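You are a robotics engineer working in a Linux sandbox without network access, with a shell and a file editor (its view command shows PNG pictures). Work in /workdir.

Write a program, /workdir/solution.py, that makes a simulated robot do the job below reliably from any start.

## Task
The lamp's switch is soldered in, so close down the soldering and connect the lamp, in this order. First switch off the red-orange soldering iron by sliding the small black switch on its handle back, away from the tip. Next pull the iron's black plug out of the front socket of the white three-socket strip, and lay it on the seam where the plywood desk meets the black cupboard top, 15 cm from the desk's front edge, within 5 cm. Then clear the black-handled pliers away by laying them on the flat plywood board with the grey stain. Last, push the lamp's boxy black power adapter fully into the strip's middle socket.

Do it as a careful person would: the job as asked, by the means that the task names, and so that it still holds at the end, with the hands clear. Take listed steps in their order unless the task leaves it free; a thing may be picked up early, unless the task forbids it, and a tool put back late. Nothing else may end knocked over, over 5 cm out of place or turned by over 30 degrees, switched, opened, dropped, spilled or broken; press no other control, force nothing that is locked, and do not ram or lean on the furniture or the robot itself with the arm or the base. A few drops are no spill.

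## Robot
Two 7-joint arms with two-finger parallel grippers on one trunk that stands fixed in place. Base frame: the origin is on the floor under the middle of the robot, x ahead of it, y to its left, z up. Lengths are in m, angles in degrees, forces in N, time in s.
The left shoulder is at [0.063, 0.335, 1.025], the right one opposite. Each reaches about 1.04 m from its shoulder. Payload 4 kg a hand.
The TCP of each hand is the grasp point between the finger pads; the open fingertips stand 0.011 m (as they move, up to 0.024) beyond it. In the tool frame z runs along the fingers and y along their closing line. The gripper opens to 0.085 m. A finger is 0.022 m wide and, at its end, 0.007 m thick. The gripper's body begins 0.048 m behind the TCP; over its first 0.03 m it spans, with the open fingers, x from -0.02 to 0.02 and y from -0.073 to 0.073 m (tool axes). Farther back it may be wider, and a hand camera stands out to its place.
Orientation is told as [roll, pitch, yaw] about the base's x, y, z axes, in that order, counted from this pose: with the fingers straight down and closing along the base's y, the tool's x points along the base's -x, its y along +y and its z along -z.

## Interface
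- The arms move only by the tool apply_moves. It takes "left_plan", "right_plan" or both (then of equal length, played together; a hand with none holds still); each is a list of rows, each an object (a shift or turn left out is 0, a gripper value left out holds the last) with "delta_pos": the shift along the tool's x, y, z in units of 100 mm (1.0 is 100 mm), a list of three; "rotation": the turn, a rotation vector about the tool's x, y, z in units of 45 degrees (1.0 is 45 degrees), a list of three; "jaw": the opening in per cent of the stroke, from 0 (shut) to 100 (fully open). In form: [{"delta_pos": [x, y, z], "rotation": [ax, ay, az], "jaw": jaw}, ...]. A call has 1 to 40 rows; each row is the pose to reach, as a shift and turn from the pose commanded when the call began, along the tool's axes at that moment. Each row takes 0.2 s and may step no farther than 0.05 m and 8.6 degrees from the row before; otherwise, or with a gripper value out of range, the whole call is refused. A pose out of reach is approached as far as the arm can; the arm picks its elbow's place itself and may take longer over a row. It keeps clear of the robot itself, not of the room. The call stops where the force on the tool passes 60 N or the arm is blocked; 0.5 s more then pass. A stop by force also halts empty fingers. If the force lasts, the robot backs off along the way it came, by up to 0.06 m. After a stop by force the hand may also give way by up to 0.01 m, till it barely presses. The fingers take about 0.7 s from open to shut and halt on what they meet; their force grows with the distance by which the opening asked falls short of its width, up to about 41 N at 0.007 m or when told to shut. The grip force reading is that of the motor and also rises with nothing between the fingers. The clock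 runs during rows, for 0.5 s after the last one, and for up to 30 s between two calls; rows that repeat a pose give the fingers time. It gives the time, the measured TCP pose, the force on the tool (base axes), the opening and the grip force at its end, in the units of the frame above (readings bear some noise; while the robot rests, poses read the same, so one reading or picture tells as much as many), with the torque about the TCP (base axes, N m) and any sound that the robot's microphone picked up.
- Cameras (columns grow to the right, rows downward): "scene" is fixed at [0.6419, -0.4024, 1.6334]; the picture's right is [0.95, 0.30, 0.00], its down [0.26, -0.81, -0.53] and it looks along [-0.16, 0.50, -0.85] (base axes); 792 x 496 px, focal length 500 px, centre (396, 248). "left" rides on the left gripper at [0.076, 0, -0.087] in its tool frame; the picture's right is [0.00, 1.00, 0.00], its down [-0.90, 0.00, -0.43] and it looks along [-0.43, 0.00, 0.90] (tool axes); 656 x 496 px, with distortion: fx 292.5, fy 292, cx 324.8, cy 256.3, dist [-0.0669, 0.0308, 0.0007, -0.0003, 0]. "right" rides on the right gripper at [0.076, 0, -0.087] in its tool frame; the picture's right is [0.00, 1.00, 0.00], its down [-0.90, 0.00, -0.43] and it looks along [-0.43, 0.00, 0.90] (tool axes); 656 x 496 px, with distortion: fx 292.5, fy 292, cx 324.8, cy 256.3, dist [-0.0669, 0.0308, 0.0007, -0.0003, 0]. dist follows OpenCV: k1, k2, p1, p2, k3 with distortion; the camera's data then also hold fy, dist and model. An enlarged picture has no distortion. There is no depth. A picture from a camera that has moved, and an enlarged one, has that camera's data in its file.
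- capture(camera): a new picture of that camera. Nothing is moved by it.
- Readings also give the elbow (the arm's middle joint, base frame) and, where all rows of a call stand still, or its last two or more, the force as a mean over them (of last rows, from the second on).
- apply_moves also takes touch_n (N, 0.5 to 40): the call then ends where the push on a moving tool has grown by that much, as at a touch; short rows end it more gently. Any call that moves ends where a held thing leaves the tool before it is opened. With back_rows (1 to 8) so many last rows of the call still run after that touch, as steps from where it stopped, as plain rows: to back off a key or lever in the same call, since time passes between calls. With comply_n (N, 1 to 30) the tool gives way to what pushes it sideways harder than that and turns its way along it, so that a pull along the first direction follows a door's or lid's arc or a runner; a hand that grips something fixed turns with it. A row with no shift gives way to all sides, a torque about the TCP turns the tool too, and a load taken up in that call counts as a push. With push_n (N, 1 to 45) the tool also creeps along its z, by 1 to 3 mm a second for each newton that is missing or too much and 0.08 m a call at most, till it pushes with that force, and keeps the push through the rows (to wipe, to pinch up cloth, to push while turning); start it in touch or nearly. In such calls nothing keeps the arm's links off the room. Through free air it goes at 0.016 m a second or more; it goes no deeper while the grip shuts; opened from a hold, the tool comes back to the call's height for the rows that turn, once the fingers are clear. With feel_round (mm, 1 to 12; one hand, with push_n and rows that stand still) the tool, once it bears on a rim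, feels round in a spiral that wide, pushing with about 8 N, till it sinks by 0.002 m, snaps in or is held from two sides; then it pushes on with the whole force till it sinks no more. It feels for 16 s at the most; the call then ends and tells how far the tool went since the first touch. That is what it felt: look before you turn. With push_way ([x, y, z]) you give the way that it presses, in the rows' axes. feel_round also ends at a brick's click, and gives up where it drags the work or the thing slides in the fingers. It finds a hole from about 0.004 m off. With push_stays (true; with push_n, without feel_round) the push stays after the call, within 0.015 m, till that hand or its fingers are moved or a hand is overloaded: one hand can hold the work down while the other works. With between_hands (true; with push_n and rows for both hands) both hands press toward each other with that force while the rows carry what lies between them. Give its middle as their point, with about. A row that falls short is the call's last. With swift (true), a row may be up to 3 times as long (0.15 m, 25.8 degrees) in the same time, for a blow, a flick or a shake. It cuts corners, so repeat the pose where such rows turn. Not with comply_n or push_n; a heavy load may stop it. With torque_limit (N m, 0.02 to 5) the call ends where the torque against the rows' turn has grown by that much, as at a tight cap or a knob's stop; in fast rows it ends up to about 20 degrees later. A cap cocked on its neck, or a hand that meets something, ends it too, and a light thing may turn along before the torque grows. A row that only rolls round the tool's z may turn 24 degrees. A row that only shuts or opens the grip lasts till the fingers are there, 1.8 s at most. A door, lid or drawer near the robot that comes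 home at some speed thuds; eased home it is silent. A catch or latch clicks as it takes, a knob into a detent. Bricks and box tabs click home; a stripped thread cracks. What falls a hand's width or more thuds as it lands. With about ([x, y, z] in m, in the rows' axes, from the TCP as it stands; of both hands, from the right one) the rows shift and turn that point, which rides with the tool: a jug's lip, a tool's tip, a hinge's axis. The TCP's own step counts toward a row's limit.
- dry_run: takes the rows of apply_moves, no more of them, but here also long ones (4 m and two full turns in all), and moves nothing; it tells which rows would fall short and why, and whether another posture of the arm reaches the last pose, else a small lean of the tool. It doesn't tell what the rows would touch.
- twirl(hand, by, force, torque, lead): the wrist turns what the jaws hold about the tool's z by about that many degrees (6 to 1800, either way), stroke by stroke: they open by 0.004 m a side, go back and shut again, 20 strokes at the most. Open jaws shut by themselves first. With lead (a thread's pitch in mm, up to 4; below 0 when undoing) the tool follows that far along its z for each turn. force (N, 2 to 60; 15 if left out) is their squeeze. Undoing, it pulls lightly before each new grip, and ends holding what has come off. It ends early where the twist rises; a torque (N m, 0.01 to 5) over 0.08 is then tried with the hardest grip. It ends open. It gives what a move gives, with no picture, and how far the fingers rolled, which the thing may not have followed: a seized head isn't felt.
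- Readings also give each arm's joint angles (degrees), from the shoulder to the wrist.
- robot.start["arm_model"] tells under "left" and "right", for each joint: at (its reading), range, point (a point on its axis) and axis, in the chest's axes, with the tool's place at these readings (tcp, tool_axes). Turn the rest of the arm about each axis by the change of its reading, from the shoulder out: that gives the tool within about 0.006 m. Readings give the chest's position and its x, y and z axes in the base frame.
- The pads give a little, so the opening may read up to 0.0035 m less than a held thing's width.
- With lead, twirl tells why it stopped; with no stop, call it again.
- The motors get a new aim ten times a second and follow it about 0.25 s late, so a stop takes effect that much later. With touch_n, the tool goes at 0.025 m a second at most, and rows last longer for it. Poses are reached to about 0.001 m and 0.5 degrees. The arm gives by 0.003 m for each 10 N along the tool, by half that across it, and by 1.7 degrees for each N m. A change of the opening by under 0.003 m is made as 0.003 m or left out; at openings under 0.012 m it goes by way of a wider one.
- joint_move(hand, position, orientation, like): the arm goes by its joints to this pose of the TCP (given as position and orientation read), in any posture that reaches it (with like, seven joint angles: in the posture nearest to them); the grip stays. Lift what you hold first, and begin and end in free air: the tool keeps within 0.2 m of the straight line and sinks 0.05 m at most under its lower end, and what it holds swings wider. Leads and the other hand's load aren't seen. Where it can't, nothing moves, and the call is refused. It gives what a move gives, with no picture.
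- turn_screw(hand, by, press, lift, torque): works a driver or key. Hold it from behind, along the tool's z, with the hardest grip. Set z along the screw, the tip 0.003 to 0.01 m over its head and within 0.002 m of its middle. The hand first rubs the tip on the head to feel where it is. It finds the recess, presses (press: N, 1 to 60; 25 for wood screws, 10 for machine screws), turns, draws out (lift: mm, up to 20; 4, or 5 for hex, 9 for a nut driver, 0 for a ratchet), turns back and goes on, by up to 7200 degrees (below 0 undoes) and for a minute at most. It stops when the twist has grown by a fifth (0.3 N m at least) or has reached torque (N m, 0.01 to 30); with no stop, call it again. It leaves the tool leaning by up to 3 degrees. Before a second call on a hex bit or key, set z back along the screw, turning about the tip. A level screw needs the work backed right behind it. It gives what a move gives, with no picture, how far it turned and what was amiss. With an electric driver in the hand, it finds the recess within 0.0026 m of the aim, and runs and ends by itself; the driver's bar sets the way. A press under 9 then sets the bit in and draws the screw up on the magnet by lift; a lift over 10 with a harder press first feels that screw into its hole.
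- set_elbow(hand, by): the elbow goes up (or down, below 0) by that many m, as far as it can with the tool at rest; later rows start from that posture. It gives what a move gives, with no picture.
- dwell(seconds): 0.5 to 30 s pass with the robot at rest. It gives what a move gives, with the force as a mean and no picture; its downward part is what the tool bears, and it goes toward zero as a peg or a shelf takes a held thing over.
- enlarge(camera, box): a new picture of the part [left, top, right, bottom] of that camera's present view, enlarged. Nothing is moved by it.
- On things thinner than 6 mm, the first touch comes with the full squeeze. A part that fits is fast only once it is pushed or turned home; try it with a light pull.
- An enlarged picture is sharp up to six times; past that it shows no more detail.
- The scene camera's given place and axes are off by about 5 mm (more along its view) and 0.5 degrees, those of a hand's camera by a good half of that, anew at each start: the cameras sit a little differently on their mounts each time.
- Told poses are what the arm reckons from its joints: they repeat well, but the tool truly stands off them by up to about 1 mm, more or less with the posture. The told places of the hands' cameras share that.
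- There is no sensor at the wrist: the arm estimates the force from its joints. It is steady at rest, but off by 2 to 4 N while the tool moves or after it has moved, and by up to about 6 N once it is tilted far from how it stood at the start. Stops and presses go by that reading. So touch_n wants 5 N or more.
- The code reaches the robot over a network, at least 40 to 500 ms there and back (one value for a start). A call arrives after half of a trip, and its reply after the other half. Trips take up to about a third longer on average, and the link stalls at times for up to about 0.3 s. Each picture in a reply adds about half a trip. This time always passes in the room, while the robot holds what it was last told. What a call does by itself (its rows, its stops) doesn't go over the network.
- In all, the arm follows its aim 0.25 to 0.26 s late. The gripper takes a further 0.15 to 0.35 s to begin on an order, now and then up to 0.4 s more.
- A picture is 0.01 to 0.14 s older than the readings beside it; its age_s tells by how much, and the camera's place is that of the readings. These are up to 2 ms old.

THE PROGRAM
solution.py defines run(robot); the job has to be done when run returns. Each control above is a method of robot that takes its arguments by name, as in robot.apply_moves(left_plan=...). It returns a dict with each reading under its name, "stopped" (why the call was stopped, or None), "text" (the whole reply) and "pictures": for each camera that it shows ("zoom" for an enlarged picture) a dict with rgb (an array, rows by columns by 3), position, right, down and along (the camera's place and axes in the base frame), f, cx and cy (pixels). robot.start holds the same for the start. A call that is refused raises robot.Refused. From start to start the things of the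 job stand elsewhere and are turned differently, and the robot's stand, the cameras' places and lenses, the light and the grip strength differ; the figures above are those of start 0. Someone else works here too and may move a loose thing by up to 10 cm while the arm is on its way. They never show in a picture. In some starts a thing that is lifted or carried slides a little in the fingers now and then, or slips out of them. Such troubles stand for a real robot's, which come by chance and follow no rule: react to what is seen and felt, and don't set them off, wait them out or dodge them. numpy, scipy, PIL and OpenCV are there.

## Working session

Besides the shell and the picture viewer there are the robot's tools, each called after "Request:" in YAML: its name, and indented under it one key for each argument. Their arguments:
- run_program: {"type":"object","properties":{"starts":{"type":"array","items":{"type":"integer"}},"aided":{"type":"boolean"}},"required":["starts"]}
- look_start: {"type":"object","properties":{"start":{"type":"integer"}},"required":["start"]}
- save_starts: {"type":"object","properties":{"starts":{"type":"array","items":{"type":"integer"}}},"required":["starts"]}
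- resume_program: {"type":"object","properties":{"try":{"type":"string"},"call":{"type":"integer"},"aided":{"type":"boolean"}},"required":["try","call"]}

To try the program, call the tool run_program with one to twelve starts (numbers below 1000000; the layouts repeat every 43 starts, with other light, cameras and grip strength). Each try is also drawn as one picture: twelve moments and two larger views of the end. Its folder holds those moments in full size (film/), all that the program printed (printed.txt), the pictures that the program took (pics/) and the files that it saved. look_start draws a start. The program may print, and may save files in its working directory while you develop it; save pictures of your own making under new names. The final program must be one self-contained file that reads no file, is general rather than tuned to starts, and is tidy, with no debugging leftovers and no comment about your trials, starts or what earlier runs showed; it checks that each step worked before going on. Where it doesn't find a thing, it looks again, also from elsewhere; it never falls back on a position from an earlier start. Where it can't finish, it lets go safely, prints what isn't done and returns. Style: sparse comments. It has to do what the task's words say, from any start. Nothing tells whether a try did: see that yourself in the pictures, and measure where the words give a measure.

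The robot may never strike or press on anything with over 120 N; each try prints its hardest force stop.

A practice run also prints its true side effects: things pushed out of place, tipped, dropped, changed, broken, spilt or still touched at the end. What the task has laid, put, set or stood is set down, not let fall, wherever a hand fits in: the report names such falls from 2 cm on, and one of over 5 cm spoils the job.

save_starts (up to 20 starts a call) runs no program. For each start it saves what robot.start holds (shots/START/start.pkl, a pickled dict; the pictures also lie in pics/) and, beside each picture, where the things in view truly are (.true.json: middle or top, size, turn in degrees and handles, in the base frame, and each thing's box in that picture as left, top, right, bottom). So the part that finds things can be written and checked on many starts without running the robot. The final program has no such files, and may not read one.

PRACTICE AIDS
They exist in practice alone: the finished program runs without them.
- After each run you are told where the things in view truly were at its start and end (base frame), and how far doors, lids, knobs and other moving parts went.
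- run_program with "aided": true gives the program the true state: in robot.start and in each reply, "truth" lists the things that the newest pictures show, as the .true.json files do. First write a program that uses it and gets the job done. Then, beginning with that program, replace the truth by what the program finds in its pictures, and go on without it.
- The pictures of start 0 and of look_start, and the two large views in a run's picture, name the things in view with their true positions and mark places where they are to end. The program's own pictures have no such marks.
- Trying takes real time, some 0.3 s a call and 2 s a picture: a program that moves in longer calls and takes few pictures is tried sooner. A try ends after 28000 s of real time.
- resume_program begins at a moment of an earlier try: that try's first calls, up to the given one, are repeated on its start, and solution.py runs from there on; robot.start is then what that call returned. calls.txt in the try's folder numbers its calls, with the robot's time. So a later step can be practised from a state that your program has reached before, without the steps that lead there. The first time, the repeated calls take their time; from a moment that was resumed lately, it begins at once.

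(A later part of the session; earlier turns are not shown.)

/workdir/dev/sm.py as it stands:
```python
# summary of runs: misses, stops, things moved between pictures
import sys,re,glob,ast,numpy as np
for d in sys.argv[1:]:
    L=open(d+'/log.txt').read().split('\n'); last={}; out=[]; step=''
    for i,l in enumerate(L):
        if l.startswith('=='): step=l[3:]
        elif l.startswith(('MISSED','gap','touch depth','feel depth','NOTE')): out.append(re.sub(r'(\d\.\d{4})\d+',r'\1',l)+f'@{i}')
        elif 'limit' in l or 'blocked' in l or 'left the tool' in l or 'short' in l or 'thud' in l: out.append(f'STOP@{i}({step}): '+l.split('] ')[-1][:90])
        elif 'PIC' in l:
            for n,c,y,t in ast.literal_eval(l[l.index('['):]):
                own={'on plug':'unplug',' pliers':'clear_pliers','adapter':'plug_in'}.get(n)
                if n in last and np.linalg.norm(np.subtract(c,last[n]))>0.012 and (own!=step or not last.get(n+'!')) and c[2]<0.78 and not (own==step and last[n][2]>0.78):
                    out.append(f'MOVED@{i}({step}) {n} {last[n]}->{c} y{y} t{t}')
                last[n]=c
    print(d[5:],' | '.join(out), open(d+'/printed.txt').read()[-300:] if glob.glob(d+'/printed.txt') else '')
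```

```bash
cd /workdir; python3 dev/sm.py runs/023_*; for d in runs/023_start{13,3}; do sed -n '/== unplug/,/== clear/p' $d/log.txt | sed "s/, (' pliers.*//" | cut -c1-190; done
```

```text
023_start12 NOTE held [ 0.8 -0.  -0.4]@140 | touch depth 0.0065@143 | feel depth 0.0149@146 | gap -0.0016 32.9 True@168 
023_start13 NOTE held [0.4 0.  0. ]@143 | touch depth 0.0054@146 | feel depth 0.0157@149 | STOP@177(plug_in): stops so far: 1 ~ stopped in row 2 (left hand): the arm was blocked; the commanded pose is | gap -0.0005 28.2 True@178 
023_start3 NOTE held [ 1.2  0.  -2.4]@138 | touch depth 0.0054@141 | feel depth 0.0119@144 | STOP@148(plug_in): stops so far: 1 ~ stopped in row 2 (left hand): the arm was blocked (upper arm on somethin | gap 0.0003 33.9 True@171 
023_start30 STOP@105(clear_pliers): stopped in row 5 (right hand): the held thing left the tool; the commanded pose is now the | MISSED it slipped out of the fingers@106 | STOP@145(plug_in): stopped in row 6 (left hand): the held thing left the tool; the commanded pose is now the  | MISSED it slipped out of the fingers@146 | NOTE held [-0.8 -0.  -2. ]@166 | touch depth 0.0064@169 | feel depth 0.0134@172 | gap -8.2215e-05 31.5 True@195 
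== unplug
    apply_moves left [0.642, 0.3099, 0.9559] [-0.1, 8.1, 180.0] F [-2.2, 0.5, -1.2] w 0.0851 j [28, 41, 49, 76, -34, 69, 22] el [0.31, 0.21, 1.34] 
    PIC v013_unplug_leftz [('on plug', [0.705, 0.31, 0.783], -180.0, 0)
    apply_moves left [0.6982, 0.304, 0.8661] [0.2, 35.0, -137.7] F [-0.3, -1.4, -1.2] w 0.0699 j [50, 60, 67, 89, -44, 37, -23] el [0.3, 0.05, 1.23] 
    apply_moves left [0.6981, 0.3042, 0.8659] [0.1, 35.0, -137.8] F [-0.3, -1.3, -1.2] w 0.0699 j [50, 60, 67, 89, -44, 37, -23] el [0.3, 0.05, 1.23] 
    apply_moves left [0.6983, 0.3048, 0.8059] [0.1, 35.0, -137.8] F [-0.7, -0.5, -1.2] w 0.0699 j [48, 64, 61, 91, -48, 30, -23] el [0.32, 0.05, 1.2] 
    apply_moves left [0.6979, 0.3046, 0.8061] [-0.1, 35.0, -137.8] F [-1.7, 1.6, -1.1] w 0.0536 j [48, 64, 62, 91, -47, 31, -23] el [0.32, 0.05, 1.2] 
    apply_moves left [0.6979, 0.3047, 0.8062] [0.0, 34.9, -137.8] F [-0.2, -0.1, -8.5] w 0.0536 j [48, 64, 62, 91, -47, 31, -23] el [0.32, 0.05, 1.2] 
    apply_moves left [0.698, 0.3048, 0.8062] [-0.1, 34.7, -137.8] F [-1.1, 0.5, -17.5] w 0.0536 j [48, 64, 62, 91, -47, 31, -23] el [0.32, 0.05, 1.2] 
    apply_moves left [0.6982, 0.3048, 0.8063] [-0.3, 34.5, -138.0] F [-1.0, 0.3, -22.8] w 0.0536 j [48, 64, 62, 90, -47, 31, -23] el [0.32, 0.05, 1.2] 
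    apply_moves left [0.6982, 0.3048, 0.8092] [-0.4, 34.5, -138.1] F [-2.4, 1.4, -23.0] w 0.0536 j [48, 64, 62, 90, -47, 32, -23] el [0.32, 0.05, 1.2] 
    apply_moves left [0.7009, 0.3033, 0.8243] [0.5, 35.4, -137.6] F [-0.4, -1.3, 0.9] w 0.0536 j [49, 63, 63, 90, -46, 32, -23] el [0.32, 0.05, 1.21] heard: pop
    apply_moves left [0.6969, 0.3039, 0.8242] [0.4, 35.2, -137.6] F [0.3, -2.6, 1.9] w 0.0536 j [49, 63, 63, 91, -46, 32, -23] el [0.31, 0.05, 1.21] 
    apply_moves left [0.696, 0.3047, 0.8245] [0.6, 35.3, -137.6] F [-0.2, -2.3, -0.6] w 0.0536 j [49, 62, 63, 92, -46, 31, -23] el [0.31, 0.05, 1.21] stopped in row 3 (left hand): TOUCH; the
    PIC v014_unplug_left [('on plug', [0.703, 0.309, 0.802], 179.0, 5)
    apply_moves left [0.6961, 0.3047, 0.8245] [-0.3, 35.1, -138.1] F [-0.4, -2.5, -0.3] w 0.0665 j [49, 63, 63, 91, -46, 32, -24] el [0.31, 0.05, 1.21] 
    apply_moves left [0.6848, 0.2955, 0.8501] [-0.2, 35.1, -138.0] F [0.4, -0.6, -2.3] w 0.0665 j [52, 60, 66, 92, -44, 34, -25] el [0.29, 0.05, 1.23] 
    apply_moves left [0.6852, 0.2956, 0.9197] [-0.2, 35.1, -138.0] F [-0.5, -2.2, -0.5] w 0.0665 j [53, 55, 71, 89, -38, 42, -26] el [0.28, 0.06, 1.26] 
    set_elbow left [0.6849, 0.2952, 0.9194] [-0.2, 35.1, -138.0] F [0.5, -1.5, -0.7] w 0.0665 j [47, 47, 52, 88, -12, 36, -46] el [0.28, 0.11, 1.31] 
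    apply_moves left [0.7044, 0.3102, 0.8623] [-0.1, 0.0, -90.0] F [-0.6, -1.2, -0.4] w 0.0605 j [17, 59, 43, 53, -36, 79, -74] el [0.41, 0.23, 1.24] 
    PIC v015_unplug_left [('on plug', [0.701, 0.31, 0.801], -180.0, 8)
    apply_moves left [0.7049, 0.3101, 0.8121] [-0.1, 0.1, -90.1] F [-0.7, -1.3, 0.6] w 0.0605 j [18, 62, 41, 57, -38, 73, -72] el [0.42, 0.22, 1.22] 
    apply_moves left [0.7048, 0.31, 0.8121] [0.0, 0.0, -89.7] F [-0.8, -1.3, 0.6] w 0.0361 j [18, 62, 41, 57, -38, 73, -73] el [0.42, 0.22, 1.22] 
    apply_moves left [0.7045, 0.3101, 0.8151] [0.0, 0.0, -89.7] F [-1.5, -1.8, -1.4] w 0.0361 j [18, 62, 41, 57, -37, 73, -73] el [0.42, 0.22, 1.22] 
    apply_moves left [0.7043, 0.3102, 0.8182] [0.0, 0.0, -89.7] F [-2.0, -2.0, -1.9] w 0.0361 j [18, 62, 41, 56, -37, 73, -73] el [0.42, 0.22, 1.22] 
    apply_moves left [0.7042, 0.3102, 0.8211] [0.0, 0.0, -89.7] F [-1.5, -0.7, -2.3] w 0.0361 j [18, 61, 41, 56, -37, 74, -73] el [0.42, 0.23, 1.22] 
    apply_moves left [0.7039, 0.3102, 0.8239] [0.0, 0.0, -89.7] F [-1.3, -0.9, -3.4] w 0.0361 j [18, 61, 42, 56, -37, 74, -73] el [0.42, 0.22, 1.22] 
    apply_moves left [0.7046, 0.3102, 0.834] [0.0, 0.0, -89.7] F [-0.4, -1.1, -1.9] w 0.0361 j [17, 60, 42, 56, -37, 75, -73] el [0.41, 0.23, 1.23] 
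    apply_moves left [0.6522, 0.2351, 0.8342] [-0.1, 0.1, -89.7] F [-0.1, -2.0, -2.3] w 0.0361 j [29, 55, 43, 69, -37, 69, -76] el [0.37, 0.17, 1.26] 
    PIC v016_unplug_left [('on plug', [0.653, 0.234, 0.823], -180.0, 9)
    apply_moves left [0.6566, 0.2354, 0.7821] [-0.1, 0.1, -89.6] F [-0.6, -1.7, 0.0] w 0.0357 j [28, 60, 41, 70, -39, 64, -75] el [0.39, 0.17, 1.23] stopped in row 19 (left hand): TOUCH; the
    apply_moves left [0.6567, 0.2355, 0.7821] [-0.1, 0.1, -89.6] F [0.1, -1.8, -0.4] w 0.0471 j [28, 60, 41, 70, -39, 64, -75] el [0.39, 0.17, 1.23] 
    apply_moves left [0.6575, 0.2348, 0.8124] [0.0, 0.1, -89.6] F [-0.3, -3.4, -1.4] w 0.0471 j [28, 57, 42, 69, -38, 67, -76] el [0.38, 0.17, 1.25] 
    apply_moves left [0.6574, 0.2356, 0.8826] [0.0, 0.1, -89.6] F [-0.2, -1.8, 0.3] w 0.0471 j [28, 52, 43, 65, -34, 75, -78] el [0.36, 0.18, 1.28] 
    apply_moves left [0.5948, 0.235, 0.9548] [-0.2, 8.1, 179.7] F [-0.9, -1.4, -2.0] w 0.0851 j [27, 32, 26, 84, -14, 60, 1] el [0.26, 0.24, 1.38] 
    PIC v017_unplug_leftz [('on plug', [0.657, 0.234, 0.771], -178.0, 1)
== clear_pliers
== unplug
    apply_moves left [0.6451, 0.3604, 0.9555] [0.1, 8.1, -180.0] F [0.1, -0.9, -0.8] w 0.0853 j [22, 42, 50, 75, -36, 70, 28] el [0.33, 0.23, 1.34] 
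    PIC v013_unplug_leftz [('on plug', [0.705, 0.36, 0.783], 180.0, 0)
    apply_moves left [0.7009, 0.3531, 0.8654] [-0.1, 35.2, -137.9] F [1.1, 0.4, 1.0] w 0.0699 j [45, 59, 66, 91, -47, 34, -15] el [0.32, 0.08, 1.24] 
    apply_moves left [0.7014, 0.3538, 0.8049] [-0.3, 35.2, -138.1] F [1.1, -0.7, 0.0] w 0.0699 j [43, 63, 60, 93, -51, 27, -14] el [0.34, 0.08, 1.21] 
    apply_moves left [0.7006, 0.3555, 0.8056] [0.1, 35.2, -137.6] F [-0.7, 1.7, 0.6] w 0.0536 j [43, 63, 60, 93, -51, 27, -14] el [0.34, 0.08, 1.21] 
    apply_moves left [0.7006, 0.3555, 0.8056] [0.0, 35.2, -137.6] F [1.6, 2.8, -4.6] w 0.0536 j [43, 63, 60, 93, -51, 27, -14] el [0.34, 0.08, 1.21] 
    apply_moves left [0.7008, 0.3556, 0.8056] [-0.1, 35.0, -137.6] F [1.0, 2.3, -8.1] w 0.0536 j [43, 63, 60, 93, -51, 28, -14] el [0.34, 0.08, 1.21] 
    apply_moves left [0.7009, 0.3556, 0.8057] [-0.2, 34.9, -137.7] F [2.5, 2.8, -12.7] w 0.0536 j [43, 63, 60, 93, -52, 28, -14] el [0.34, 0.08, 1.21] 
    apply_moves left [0.701, 0.3556, 0.8057] [-0.3, 34.7, -137.8] F [4.2, 3.0, -17.2] w 0.0536 j [43, 63, 61, 92, -52, 29, -14] el [0.34, 0.08, 1.21] 
    apply_moves left [0.7013, 0.3557, 0.806] [-0.6, 34.4, -137.9] F [3.7, 2.4, -20.5] w 0.0536 j [43, 63, 61, 92, -52, 29, -14] el [0.34, 0.08, 1.21] 
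    apply_moves left [0.7011, 0.3559, 0.8083] [-0.7, 34.2, -138.0] F [1.7, 2.3, -20.0] w 0.0536 j [43, 63, 61, 92, -51, 30, -14] el [0.34, 0.08, 1.21] 
    apply_moves left [0.7049, 0.3545, 0.8269] [0.2, 35.1, -137.6] F [0.9, -0.8, 0.1] w 0.0536 j [43, 62, 62, 92, -51, 30, -14] el [0.34, 0.08, 1.22] heard: pop
    apply_moves left [0.7011, 0.3558, 0.8263] [0.2, 35.0, -137.6] F [1.4, -0.7, 0.4] w 0.0536 j [44, 61, 62, 93, -51, 30, -14] el [0.34, 0.08, 1.22] 
    apply_moves left [0.7009, 0.3561, 0.8187] [0.3, 35.1, -137.5] F [0.2, -1.0, 4.3] w 0.0536 j [43, 62, 61, 93, -51, 29, -14] el [0.34, 0.08, 1.22] 
    PIC v014_unplug_left [('on plug', [0.705, 0.36, 0.796], 180.0, 1)
    apply_moves left [0.7011, 0.3564, 0.8163] [0.3, 35.1, -137.5] F [0.4, -0.7, 1.1] w 0.0664 j [43, 62, 61, 93, -52, 28, -14] el [0.34, 0.08, 1.22] 
    apply_moves left [0.6896, 0.3461, 0.8423] [0.3, 35.1, -137.5] F [1.6, -0.1, 0.5] w 0.0664 j [46, 60, 64, 94, -49, 31, -15] el [0.32, 0.07, 1.23] 
    apply_moves left [0.6897, 0.3462, 0.9124] [0.3, 35.1, -137.5] F [0.8, -0.6, 0.7] w 0.0664 j [48, 55, 71, 91, -44, 39, -17] el [0.3, 0.08, 1.26] 
    set_elbow left [0.6898, 0.3464, 0.9121] [0.3, 35.2, -137.5] F [0.7, 0.0, 0.6] w 0.0664 j [42, 46, 52, 91, -17, 32, -38] el [0.3, 0.13, 1.31] 
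    apply_moves left [0.7071, 0.3594, 0.8633] [-0.1, 0.1, -90.1] F [0.5, -0.7, -2.0] w 0.0605 j [13, 60, 44, 52, -38, 80, -69] el [0.42, 0.25, 1.23] 
    PIC v015_unplug_left [('on plug', [0.705, 0.362, 0.796], 180.0, 5)
    apply_moves left [0.7073, 0.3598, 0.8127] [0.0, 0.2, -90.1] F [0.6, -1.3, -0.6] w 0.0605 j [13, 63, 43, 56, -39, 74, -68] el [0.43, 0.25, 1.21] 
    apply_moves left [0.7062, 0.3596, 0.8137] [0.0, 0.0, -89.7] F [-2.5, -1.3, -0.7] w 0.0359 j [14, 62, 43, 56, -39, 74, -68] el [0.43, 0.25, 1.21] 
    apply_moves left [0.7065, 0.3591, 0.8164] [-0.1, 0.0, -89.8] F [-2.6, -1.6, -2.6] w 0.0359 j [13, 62, 43, 56, -39, 74, -68] el [0.43, 0.25, 1.22] 
    apply_moves left [0.7079, 0.36, 0.8192] [0.2, 0.0, -89.8] F [-0.5, -1.8, -2.4] w 0.0359 j [13, 62, 43, 56, -39, 74, -68] el [0.43, 0.25, 1.22] 
    apply_moves left [0.7081, 0.3599, 0.8227] [0.2, 0.0, -89.7] F [-0.4, -1.1, -2.2] w 0.0359 j [14, 62, 44, 55, -40, 75, -68] el [0.43, 0.25, 1.22] 
    apply_moves left [0.7082, 0.3596, 0.8256] [0.2, 0.0, -89.8] F [-0.4, -0.8, -2.3] w 0.0359 j [14, 62, 44, 55, -40, 75, -68] el [0.43, 0.25, 1.22] 
    apply_moves left [0.7075, 0.3597, 0.8355] [0.1, 0.0, -89.7] F [-0.1, -0.6, -3.3] w 0.0359 j [14, 61, 45, 55, -39, 76, -68] el [0.42, 0.25, 1.22] 
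    apply_moves left [0.6515, 0.2866, 0.8353] [0.2, 0.0, -89.8] F [-0.1, -0.4, -1.4] w 0.0359 j [25, 55, 45, 72, -38, 68, -70] el [0.38, 0.19, 1.26] 
    PIC v016_unplug_left [('on plug', [0.651, 0.289, 0.818], 180.0, 5)
    apply_moves left [0.6562, 0.2859, 0.7884] [0.1, 0.0, -89.7] F [-0.3, -1.3, -0.9] w 0.0359 j [24, 59, 43, 72, -40, 64, -69] el [0.39, 0.19, 1.24] stopped in row 19 (left hand): TOUCH; the
    apply_moves left [0.6562, 0.2859, 0.7884] [0.1, 0.0, -89.7] F [0.1, -1.2, -1.4] w 0.0477 j [24, 59, 43, 72, -40, 64, -69] el [0.39, 0.19, 1.24] 
    apply_moves left [0.6556, 0.2864, 0.8186] [0.2, 0.1, -89.8] F [0.8, -1.3, -2.4] w 0.0477 j [24, 56, 44, 71, -38, 67, -70] el [0.38, 0.19, 1.26] 
    apply_moves left [0.6553, 0.2866, 0.8888] [0.2, 0.1, -89.7] F [-0.4, -2.0, -1.1] w 0.0477 j [24, 51, 45, 67, -35, 75, -72] el [0.36, 0.2, 1.28] 
    apply_moves left [0.5945, 0.2861, 0.9553] [-0.1, 8.2, 179.7] F [-0.7, -1.1, -1.1] w 0.0853 j [22, 31, 27, 86, -16, 59, 8] el [0.26, 0.26, 1.39] 
    PIC v017_unplug_leftz [('on plug', [0.655, 0.288, 0.771], -179.0, 1)
== clear_pliers
```

```bash
cd /workdir && sed -n '96,172p' runs/023_start30/log.txt | sed "s/('on plug'[^)]*), //; s/(' offcut[^)]*), //; s/, ('ng iron[^)]*)//" | cut -c1-215; echo; sed -n '128,152p' runs/023_start3/log.txt | grep -v PIC | cut -c1-330
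```

```text
    PIC v018_clear_pliers_rightz [(' pliers', [0.574, -0.299, 0.756], -90.0, 0), ('adapter', [0.516, 0.225, 0.77], -58.0, 90)]
    apply_moves right [0.5122, -0.3138, 0.9555] [0.0, 8.5, 179.8] F [0.6, 1.4, -1.5] w 0.0852 j [-4, 19, -9, 102, 4, 51, -6] el [0.2, -0.35, 1.42] 
    PIC v019_clear_pliers_rightz [(' pliers', [0.574, -0.299, 0.756], -90.0, 0), ('adapter', [0.516, 0.225, 0.77], -58.0, 90)]
    apply_moves right [0.5419, -0.2757, 0.8389] [-0.3, 26.5, 157.5] F [0.2, 1.4, -0.2] w 0.0356 j [36, 32, 28, 120, 9, 9, -46] el [0.24, -0.2, 1.38] 
    apply_moves right [0.5415, -0.2757, 0.8378] [-0.3, 26.4, 157.5] F [1.0, 1.4, 0.1] w 0.0356 j [36, 32, 28, 120, 9, 9, -46] el [0.25, -0.2, 1.38] 
    PIC v020_clear_pliers_right [(' pliers', [0.574, -0.299, 0.756], -90.0, 0), ('adapter', [0.516, 0.225, 0.77], -58.0, 90)]
    apply_moves right [0.5418, -0.2759, 0.7858] [-0.2, 26.4, 157.5] F [1.2, 1.1, -0.9] w 0.0356 j [35, 40, 26, 122, 7, 0, -47] el [0.28, -0.18, 1.35] 
    apply_moves right [0.5417, -0.2755, 0.7755] [-0.2, 26.4, 157.5] F [0.7, 0.7, 1.2] w 0.0356 j [35, 41, 26, 122, 7, -1, -47] el [0.29, -0.17, 1.34] stopped in row 10 (right hand): TOUCH; the commanded pose now lie
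    apply_moves right [0.542, -0.2756, 0.7766] [-0.3, 26.4, 157.5] F [0.8, 0.7, 0.4] w 0.0356 j [35, 41, 26, 122, 7, -1, -47] el [0.29, -0.18, 1.34] 
    apply_moves right [0.5419, -0.2756, 0.7769] [-0.3, 26.5, 157.4] F [0.7, 0.6, 0.3] w 0.0185 j [35, 41, 26, 122, 7, -1, -47] el [0.29, -0.18, 1.34] 
    apply_moves right [0.5421, -0.2756, 0.8167] [-0.4, 26.5, 157.5] F [0.2, 0.7, -1.9] w 0.0 j [36, 35, 27, 121, 8, 5, -46] el [0.26, -0.19, 1.37] stopped in row 5 (right hand): the held thing left the tool; the com
MISSED it slipped out of the fingers
    apply_moves right [0.5336, -0.2722, 0.8447] [-0.3, 26.4, 157.5] F [-0.3, 0.4, 0.0] w 0.0 j [39, 31, 29, 122, 8, 10, -46] el [0.23, -0.2, 1.38] 
    apply_moves right [0.534, -0.2725, 0.9453] [-0.3, 26.4, 157.5] F [-1.2, 0.7, -0.1] w 0.0 j [43, 18, 33, 114, 11, 28, -44] el [0.16, -0.24, 1.42] 
    apply_moves right [0.4994, -0.2995, 1.0996] [0.0, 12.1, -179.8] F [0.7, 2.0, -0.8] w 0.0852 j [25, 9, 24, 89, -4, 71, 0] el [0.12, -0.31, 1.44] 
    apply_moves left [0.4955, 0.3011, 1.1295] [0.5, 12.0, -179.8] F [1.2, -0.2, -1.1] w 0.0852 j [-143, -11, -135, 83, -10, 78, 8] el [0.12, 0.27, 1.44] 
    apply_moves left [0.4956, 0.301, 1.1292] [0.5, 11.9, -179.7] F [1.2, 0.0, -1.0] w 0.0852 j [-144, -11, -135, 83, -10, 78, 8] el [0.12, 0.27, 1.44] 
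    set_elbow left [0.4961, 0.3011, 1.1287] [0.5, 11.9, -179.7] F [0.7, -0.7, -1.5] w 0.0852 j [-125, -20, -102, 82, -25, 82, 21] el [0.14, 0.2, 1.42] 
    apply_moves left [0.5002, 0.3001, 1.1004] [0.1, 12.2, -179.8] F [-0.3, -2.0, -0.6] w 0.0852 j [-125, -22, -102, 87, -26, 77, 22] el [0.14, 0.19, 1.41] 
    apply_moves right [0.6657, 0.0262, 0.9719] [-0.1, 7.9, -179.8] F [0.5, 1.1, -0.8] w 0.0852 j [36, 57, 18, 29, -12, 88, -27] el [0.35, -0.12, 1.25] 
    PIC v021_clear_pliers_rightz [(' pliers', [0.573, -0.296, 0.756], -91.0, 0), ('adapter', [0.516, 0.225, 0.77], -58.0, 90)]
    apply_moves right [0.5125, -0.3159, 0.9539] [-0.3, 8.0, -179.9] F [-0.4, 1.2, -1.0] w 0.0852 j [17, 20, 20, 102, -9, 52, 7] el [0.2, -0.29, 1.42] 
    PIC v022_clear_pliers_rightz [(' pliers', [0.573, -0.296, 0.756], -91.0, 0), ('adapter', [0.516, 0.225, 0.77], -58.0, 90)]
    apply_moves right [0.5398, -0.2719, 0.8371] [-0.2, 26.1, 157.4] F [-0.8, 1.8, -1.9] w 0.036 j [41, 33, 33, 120, -9, 10, -29] el [0.24, -0.18, 1.37] 
    PIC v023_clear_pliers_right [(' pliers', [0.573, -0.296, 0.756], -91.0, 0), ('adapter', [0.516, 0.225, 0.77], -58.0, 90)]
    apply_moves right [0.5405, -0.2721, 0.7849] [-0.2, 26.1, 157.4] F [1.1, 1.1, -0.6] w 0.036 j [36, 40, 26, 122, -11, 1, -30] el [0.28, -0.17, 1.34] 
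    apply_moves right [0.5402, -0.272, 0.7755] [-0.1, 26.1, 157.5] F [0.3, 2.2, -0.5] w 0.036 j [35, 41, 26, 122, -11, -1, -30] el [0.29, -0.17, 1.34] stopped in row 10 (right hand): TOUCH; the commanded pose now li
    apply_moves right [0.5402, -0.2722, 0.7767] [-0.1, 26.1, 157.4] F [0.4, 1.5, -2.2] w 0.036 j [35, 41, 26, 122, -11, -1, -30] el [0.29, -0.17, 1.34] 
    apply_moves right [0.5402, -0.2723, 0.777] [-0.2, 26.2, 156.9] F [0.2, -0.9, -1.0] w 0.0179 j [36, 41, 26, 122, -12, 0, -30] el [0.29, -0.17, 1.34] 
    apply_moves right [0.5402, -0.2725, 0.8162] [-0.2, 26.0, 156.9] F [0.1, 0.7, -1.6] w 0.0179 j [39, 36, 30, 121, -11, 6, -29] el [0.26, -0.18, 1.36] 
    PIC v024_clear_pliers_right [(' pliers', [0.575, -0.293, 0.794], -94.0, 1), ('adapter', [0.516, 0.225, 0.77], -58.0, 90)]
    apply_moves right [0.6822, -0.0023, 0.8173] [0.1, 26.3, -120.5] F [1.0, 0.3, -1.8] w 0.0179 j [6, 57, -30, 72, 14, 34, 30] el [0.41, -0.3, 1.26] 
    PIC v025_clear_pliers_right [(' pliers', [0.707, 0.03, 0.793], -10.0, 4), ('adapter', [0.516, 0.225, 0.77], -58.0, 90)]
    apply_moves right [0.6823, -0.0027, 0.7946] [0.6, 26.3, -120.2] F [1.1, 2.2, -0.3] w 0.0179 j [7, 59, -29, 73, 15, 32, 30] el [0.42, -0.29, 1.25] stopped in row 12 (right hand): TOUCH; the commanded pose now lie
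    apply_moves right [0.6823, -0.0028, 0.7945] [0.0, 26.3, -120.5] F [0.7, 1.4, -0.4] w 0.0341 j [6, 59, -29, 73, 14, 32, 31] el [0.42, -0.3, 1.25] 
    apply_moves right [0.6767, -0.0124, 0.8222] [0.0, 26.3, -120.5] F [0.9, 2.2, -2.6] w 0.0341 j [5, 56, -30, 74, 14, 34, 31] el [0.41, -0.31, 1.27] 
    apply_moves right [0.6758, -0.0113, 0.8922] [0.0, 26.3, -120.5] F [0.5, 0.7, -1.5] w 0.0341 j [5, 50, -32, 71, 12, 42, 30] el [0.38, -0.31, 1.29] 
    apply_moves right [0.6651, 0.0262, 0.9727] [-0.1, 8.0, 179.9] F [0.5, 0.8, -0.7] w 0.0852 j [31, 57, -5, 29, 9, 88, -34] el [0.36, -0.15, 1.26] 
    PIC v026_clear_pliers_rightz [(' pliers', [0.707, 0.03, 0.774], -10.0, 0), ('adapter', [0.516, 0.225, 0.77], -58.0, 90)]
    apply_moves right [0.4998, -0.3002, 1.0997] [-0.2, 11.9, 179.9] F [-0.1, 1.0, -0.5] w 0.0852 j [1, 9, -4, 88, 1, 71, -5] el [0.13, -0.33, 1.44] 
== plug_in
    apply_moves left [0.6835, 0.2602, 0.9443] [0.1, 8.3, -179.8] F [1.0, 0.5, -1.9] w 0.0852 j [-151, -52, -121, 63, -46, 78, 21] el [0.35, 0.15, 1.28] 
    PIC v027_plug_in_leftz [(' pliers', [0.707, 0.03, 0.774], -10.0, 0), ('adapter', [0.516, 0.225, 0.77], -58.0, 90)]
    apply_moves left [0.4634, 0.2202, 0.9741] [0.1, 8.4, -179.8] F [1.3, 0.1, -0.1] w 0.0852 j [-115, -30, -105, 104, -33, 63, 20] el [0.14, 0.13, 1.39] 
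    PIC v028_plug_in_leftz [(' pliers', [0.707, 0.03, 0.774], -10.0, 0), ('adapter', [0.516, 0.225, 0.77], -58.0, 90)]
    apply_moves left [0.539, 0.1943, 0.8674] [-0.1, -31.8, 129.9] F [0.7, 0.6, -1.4] w 0.0824 j [-140, -63, -131, 56, -20, 97, 49] el [0.34, 0.07, 1.21] 
    PIC v029_plug_in_left [(' pliers', [0.707, 0.03, 0.774], -10.0, 0), ('adapter', [0.516, 0.225, 0.77], -58.0, 90)]
    apply_moves left [0.5318, 0.2016, 0.8158] [-0.2, -31.7, 129.4] F [0.8, 1.1, -0.3] w 0.0824 j [-139, -66, -131, 62, -22, 90, 50] el [0.34, 0.06, 1.19] 
    apply_moves left [0.5284, 0.2052, 0.7922] [-0.1, -31.8, 129.5] F [1.0, 0.9, 0.1] w 0.0824 j [-138, -68, -131, 63, -23, 87, 50] el [0.34, 0.06, 1.18] 
    apply_moves left [0.5287, 0.2063, 0.7925] [-0.1, -31.7, 129.5] F [0.2, -0.2, -0.4] w 0.062 j [-139, -68, -131, 63, -23, 87, 50] el [0.34, 0.06, 1.18] 
    apply_moves left [0.5279, 0.2062, 0.8486] [0.0, -32.0, 129.4] F [0.1, 0.6, 1.1] w 0.0 j [-138, -63, -130, 62, -20, 93, 50] el [0.33, 0.07, 1.21] stopped in row 6 (left hand): the held thing left the tool; the co
MISSED it slipped out of the fingers
    apply_moves right [0.4946, -0.3003, 1.1287] [0.1, 12.2, -180.0] F [0.2, 0.2, -1.1] w 0.0852 j [1, 8, -4, 84, 2, 76, -5] el [0.12, -0.33, 1.44] 
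    apply_moves right [0.4947, -0.3003, 1.1286] [0.1, 12.2, -180.0] F [0.2, 0.2, -1.1] w 0.0852 j [1, 8, -4, 84, 2, 76, -5] el [0.12, -0.33, 1.44] 
    apply_moves right [0.5006, -0.3003, 1.1] [0.1, 12.1, -180.0] F [-1.5, 0.5, -1.6] w 0.0852 j [1, 9, -4, 88, 2, 71, -5] el [0.13, -0.33, 1.44] 
    apply_moves left [0.5345, 0.1982, 0.8758] [-0.1, -31.9, 129.4] F [-0.4, 0.8, -1.3] w 0.0 j [-139, -62, -130, 57, -20, 97, 50] el [0.33, 0.07, 1.22] 
    apply_moves left [0.5349, 0.1987, 0.9759] [-0.1, -31.9, 129.4] F [-0.9, 0.7, -1.0] w 0.0 j [-141, -57, -128, 49, -16, 109, 52] el [0.32, 0.09, 1.25] 
    apply_moves left [0.5001, 0.2988, 1.1002] [0.1, 12.0, 179.8] F [0.2, -2.1, 0.5] w 0.0852 j [-125, -21, -103, 87, -26, 77, 22] el [0.14, 0.19, 1.41] 
    apply_moves left [0.6818, 0.2589, 0.9435] [0.2, 8.0, -179.8] F [0.4, -1.1, 0.4] w 0.0852 j [-151, -52, -122, 63, -45, 78, 21] el [0.34, 0.16, 1.28] 
    PIC v030_plug_in_leftz [(' pliers', [0.707, 0.03, 0.774], -10.0, 0), ('adapter', [0.523, 0.223, 0.77], -60.0, 90)]
    apply_moves left [0.4566, 0.2164, 0.9741] [0.2, 8.0, -179.8] F [0.5, -0.7, 1.1] w 0.0852 j [-114, -28, -106, 104, -32, 62, 18] el [0.13, 0.14, 1.39] 
    PIC v031_plug_in_leftz [(' pliers', [0.707, 0.03, 0.774], -10.0, 0), ('adapter', [0.523, 0.223, 0.77], -60.0, 90)]
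    apply_moves left [0.5468, 0.1918, 0.8672] [0.2, -32.1, 126.6] F [-0.2, 0.6, 0.4] w 0.0824 j [-140, -64, -132, 54, -18, 97, 50] el [0.34, 0.08, 1.21] 
    PIC v032_plug_in_left [(' pliers', [0.707, 0.03, 0.774], -10.0, 0), ('adapter', [0.523, 0.223, 0.77], -60.0, 90)]
    apply_moves left [0.5399, 0.2004, 0.8157] [0.2, -32.1, 126.7] F [0.0, 1.2, -0.9] w 0.0824 j [-139, -67, -132, 59, -20, 90, 51] el [0.34, 0.06, 1.19] 
    apply_moves left [0.5367, 0.2046, 0.792] [0.2, -32.1, 126.7] F [0.7, 0.6, 0.1] w 0.0824 j [-139, -68, -132, 61, -22, 88, 51] el [0.35, 0.06, 1.18] 
    apply_moves left [0.5369, 0.2046, 0.7925] [0.3, -32.0, 126.7] F [0.5, 0.4, 0.5] w 0.0624 j [-139, -68, -132, 61, -22, 88, 51] el [0.35, 0.06, 1.18] 
    apply_moves left [0.5365, 0.2052, 0.8676] [0.2, -32.0, 126.7] F [0.9, -0.4, -1.6] w 0.0624 j [-139, -62, -131, 59, -18, 95, 52] el [0.33, 0.07, 1.21] 
    apply_moves left [0.7225, 0.2591, 0.8666] [0.2, 58.0, 179.9] F [2.0, -1.4, -2.3] w 0.062 j [-139, -57, -128, 114, -154, 42, 122] el [0.32, 0.09, 1.25] 
    apply_moves left [0.7227, 0.259, 0.8516] [0.2, 57.9, 180.0] F [1.5, -1.4, -1.1] w 0.062 j [-139, -59, -128, 114, -156, 43, 121] el [0.33, 0.08, 1.24] 
    PIC v033_plug_in_leftz [(' pliers', [0.707, 0.03, 0.774], -10.0, 0), ('adapter', [0.744, 0.259, 0.826], 0.0, 5)]
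NOTE held [-0.8 -0.  -2. ]
    apply_moves left [0.7231, 0.2595, 0.8362] [0.2, 57.9, 180.0] F [1.0, -2.4, -1.9] w 0.062 j [-140, -61, -128, 113, -157, 45, 122] el [0.33, 0.08, 1.22] 
    apply_moves left [0.7239, 0.2596, 0.823] [0.2, 58.4, -179.9] F [2.3, -1.3, 0.6] w 0.062 j [-139, -64, -128, 113, -160, 47, 121] el [0.34, 0.07, 1.2] stopped in row 16 (left hand): TOUCH; the commanded pose now l
touch depth 0.0064370571340094385
    apply_moves left [0.7237, 0.2593, 0.816] [-0.1, 59.4, 180.0] F [3.6, -1.0, -1.2] w 0.062 j [-138, -67, -127, 114, -162, 48, 120] el [0.34, 0.06, 1.19] stopped in row 3 (left hand): it sank and bears again, or is
    PIC v034_plug_in_leftz [(' pliers', [0.707, 0.03, 0.774], -10.0, 0), ('adapter', [0.746, 0.26, 0.791], 0.0, 3)]

    apply_moves left [0.5149, 0.3169, 0.9731] [0.1, 8.0, 179.8] F [-0.3, -0.3, -1.3] w 0.0853 j [44, 27, 62, 100, -29, 61, 27] el [0.21, 0.2, 1.4] 
    apply_moves left [0.5904, 0.2948, 0.8658] [0.2, -31.8, 130.3] F [0.3, -2.8, -1.9] w 0.0823 j [30, 64, 44, 52, -15, 95, 53] el [0.39, 0.15, 1.21] 
    apply_moves left [0.5836, 0.3024, 0.8136] [0.2, -31.9, 130.4] F [0.0, -2.6, -0.4] w 0.0823 j [30, 66, 43, 58, -15, 88, 52] el [0.4, 0.14, 1.19] 
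    apply_moves left [0.5798, 0.3066, 0.79] [0.2, -31.9, 130.4] F [0.2, -1.4, -0.5] w 0.0823 j [30, 68, 44, 60, -17, 86, 53] el [0.4, 0.14, 1.18] 
    apply_moves left [0.5799, 0.3067, 0.7902] [0.2, -31.9, 130.4] F [0.0, -1.6, -0.5] w 0.0624 j [30, 68, 44, 60, -17, 86, 53] el [0.4, 0.14, 1.18] 
    apply_moves left [0.58, 0.3076, 0.8652] [0.2, -31.8, 130.4] F [0.0, -1.8, -2.4] w 0.0624 j [30, 62, 44, 57, -13, 93, 54] el [0.39, 0.15, 1.22] 
    apply_moves left [0.776, 0.3595, 0.865] [0.1, 58.0, -179.9] F [0.6, 1.4, 0.5] w 0.0619 j [-35, 62, -51, 104, -29, -40, 63] el [0.36, 0.54, 1.23] 
    apply_moves left [0.7759, 0.359, 0.8501] [0.0, 57.9, 180.0] F [1.0, 1.3, 0.2] w 0.0619 j [-35, 64, -52, 104, -28, -42, 63] el [0.36, 0.55, 1.21] 
NOTE held [ 1.2  0.  -2.4]
    apply_moves left [0.7745, 0.3591, 0.8355] [0.0, 57.9, -180.0] F [0.7, 0.8, 0.8] w 0.0619 j [-35, 66, -51, 104, -26, -43, 62] el [0.37, 0.55, 1.2] 
    apply_moves left [0.7755, 0.3599, 0.823] [-0.3, 58.7, 179.9] F [1.2, 1.6, 1.4] w 0.0619 j [-35, 68, -51, 104, -22, -45, 61] el [0.38, 0.56, 1.19] stopped in row 17 (left hand): TOUCH; the commanded pose now lies on the row's line, as far along as the tool got
touch depth 0.005434436086620753
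    apply_moves left [0.7755, 0.3596, 0.8165] [-0.2, 59.6, -179.9] F [1.6, 1.4, 0.6] w 0.0619 j [-34, 69, -50, 104, -20, -46, 59] el [0.38, 0.56, 1.18] stopped in row 3 (left hand): it sank and bears again, or is held from two sides; the commanded pose is now the measured one
feel depth 0.011934436086620703
    apply_moves left [0.7755, 0.3596, 0.8165] [-0.2, 59.6, -179.9] F [1.2, 1.0, 0.0] w 0.0819 j [-34, 69, -50, 104, -20, -46, 59] el [0.38, 0.56, 1.18] 
    apply_moves left [0.7544, 0.3599, 0.8337] [-0.2, 59.6, -179.9] F [0.9, 0.6, -0.1] w 0.0819 j [-36, 66, -51, 109, -21, -48, 58] el [0.37, 0.56, 1.2] 
    apply_moves left [0.7539, 0.3595, 0.9042] [-0.2, 59.6, -179.9] F [0.7, 0.3, -0.8] w 0.0819 j [-37, 56, -53, 109, -30, -41, 61] el [0.33, 0.54, 1.26] 
    apply_moves left [0.7542, 0.3588, 0.9077] [-0.2, 59.6, -179.9] F [0.3, 0.4, -0.6] w 0.0819 j [-37, 56, -53, 109, -31, -41, 61] el [0.33, 0.54, 1.27] stops so far: 1 ~ stopped in row 2 (left hand): the arm was blocked (upper arm on something outside); the commanded pose is now the measured one
    joint_move left [0.4999, 0.3001, 1.1] [0.2, 12.0, -180.0] F [0.3, -0.7, -2.3] w 0.0819 j [47, 11, 54, 89, -11, 72, 7] el [0.12, 0.27, 1.44] stops so far: 1
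    apply_moves left [0.4999, 0.3, 1.1001] [-0.3, 12.1, 179.9] F [0.4, -0.6, -2.3] w 0.0848 j [48, 11, 54, 90, -10, 72, 6] el [0.12, 0.27, 1.44] stops so far: 1
    apply_moves left [0.7345, 0.3606, 0.9429] [-0.2, 8.0, 179.9] F [-1.4, 0.2, 0.0] w 0.0848 j [12, 53, 42, 50, -35, 79, 19] el [0.39, 0.26, 1.27] stops so far: 1
```

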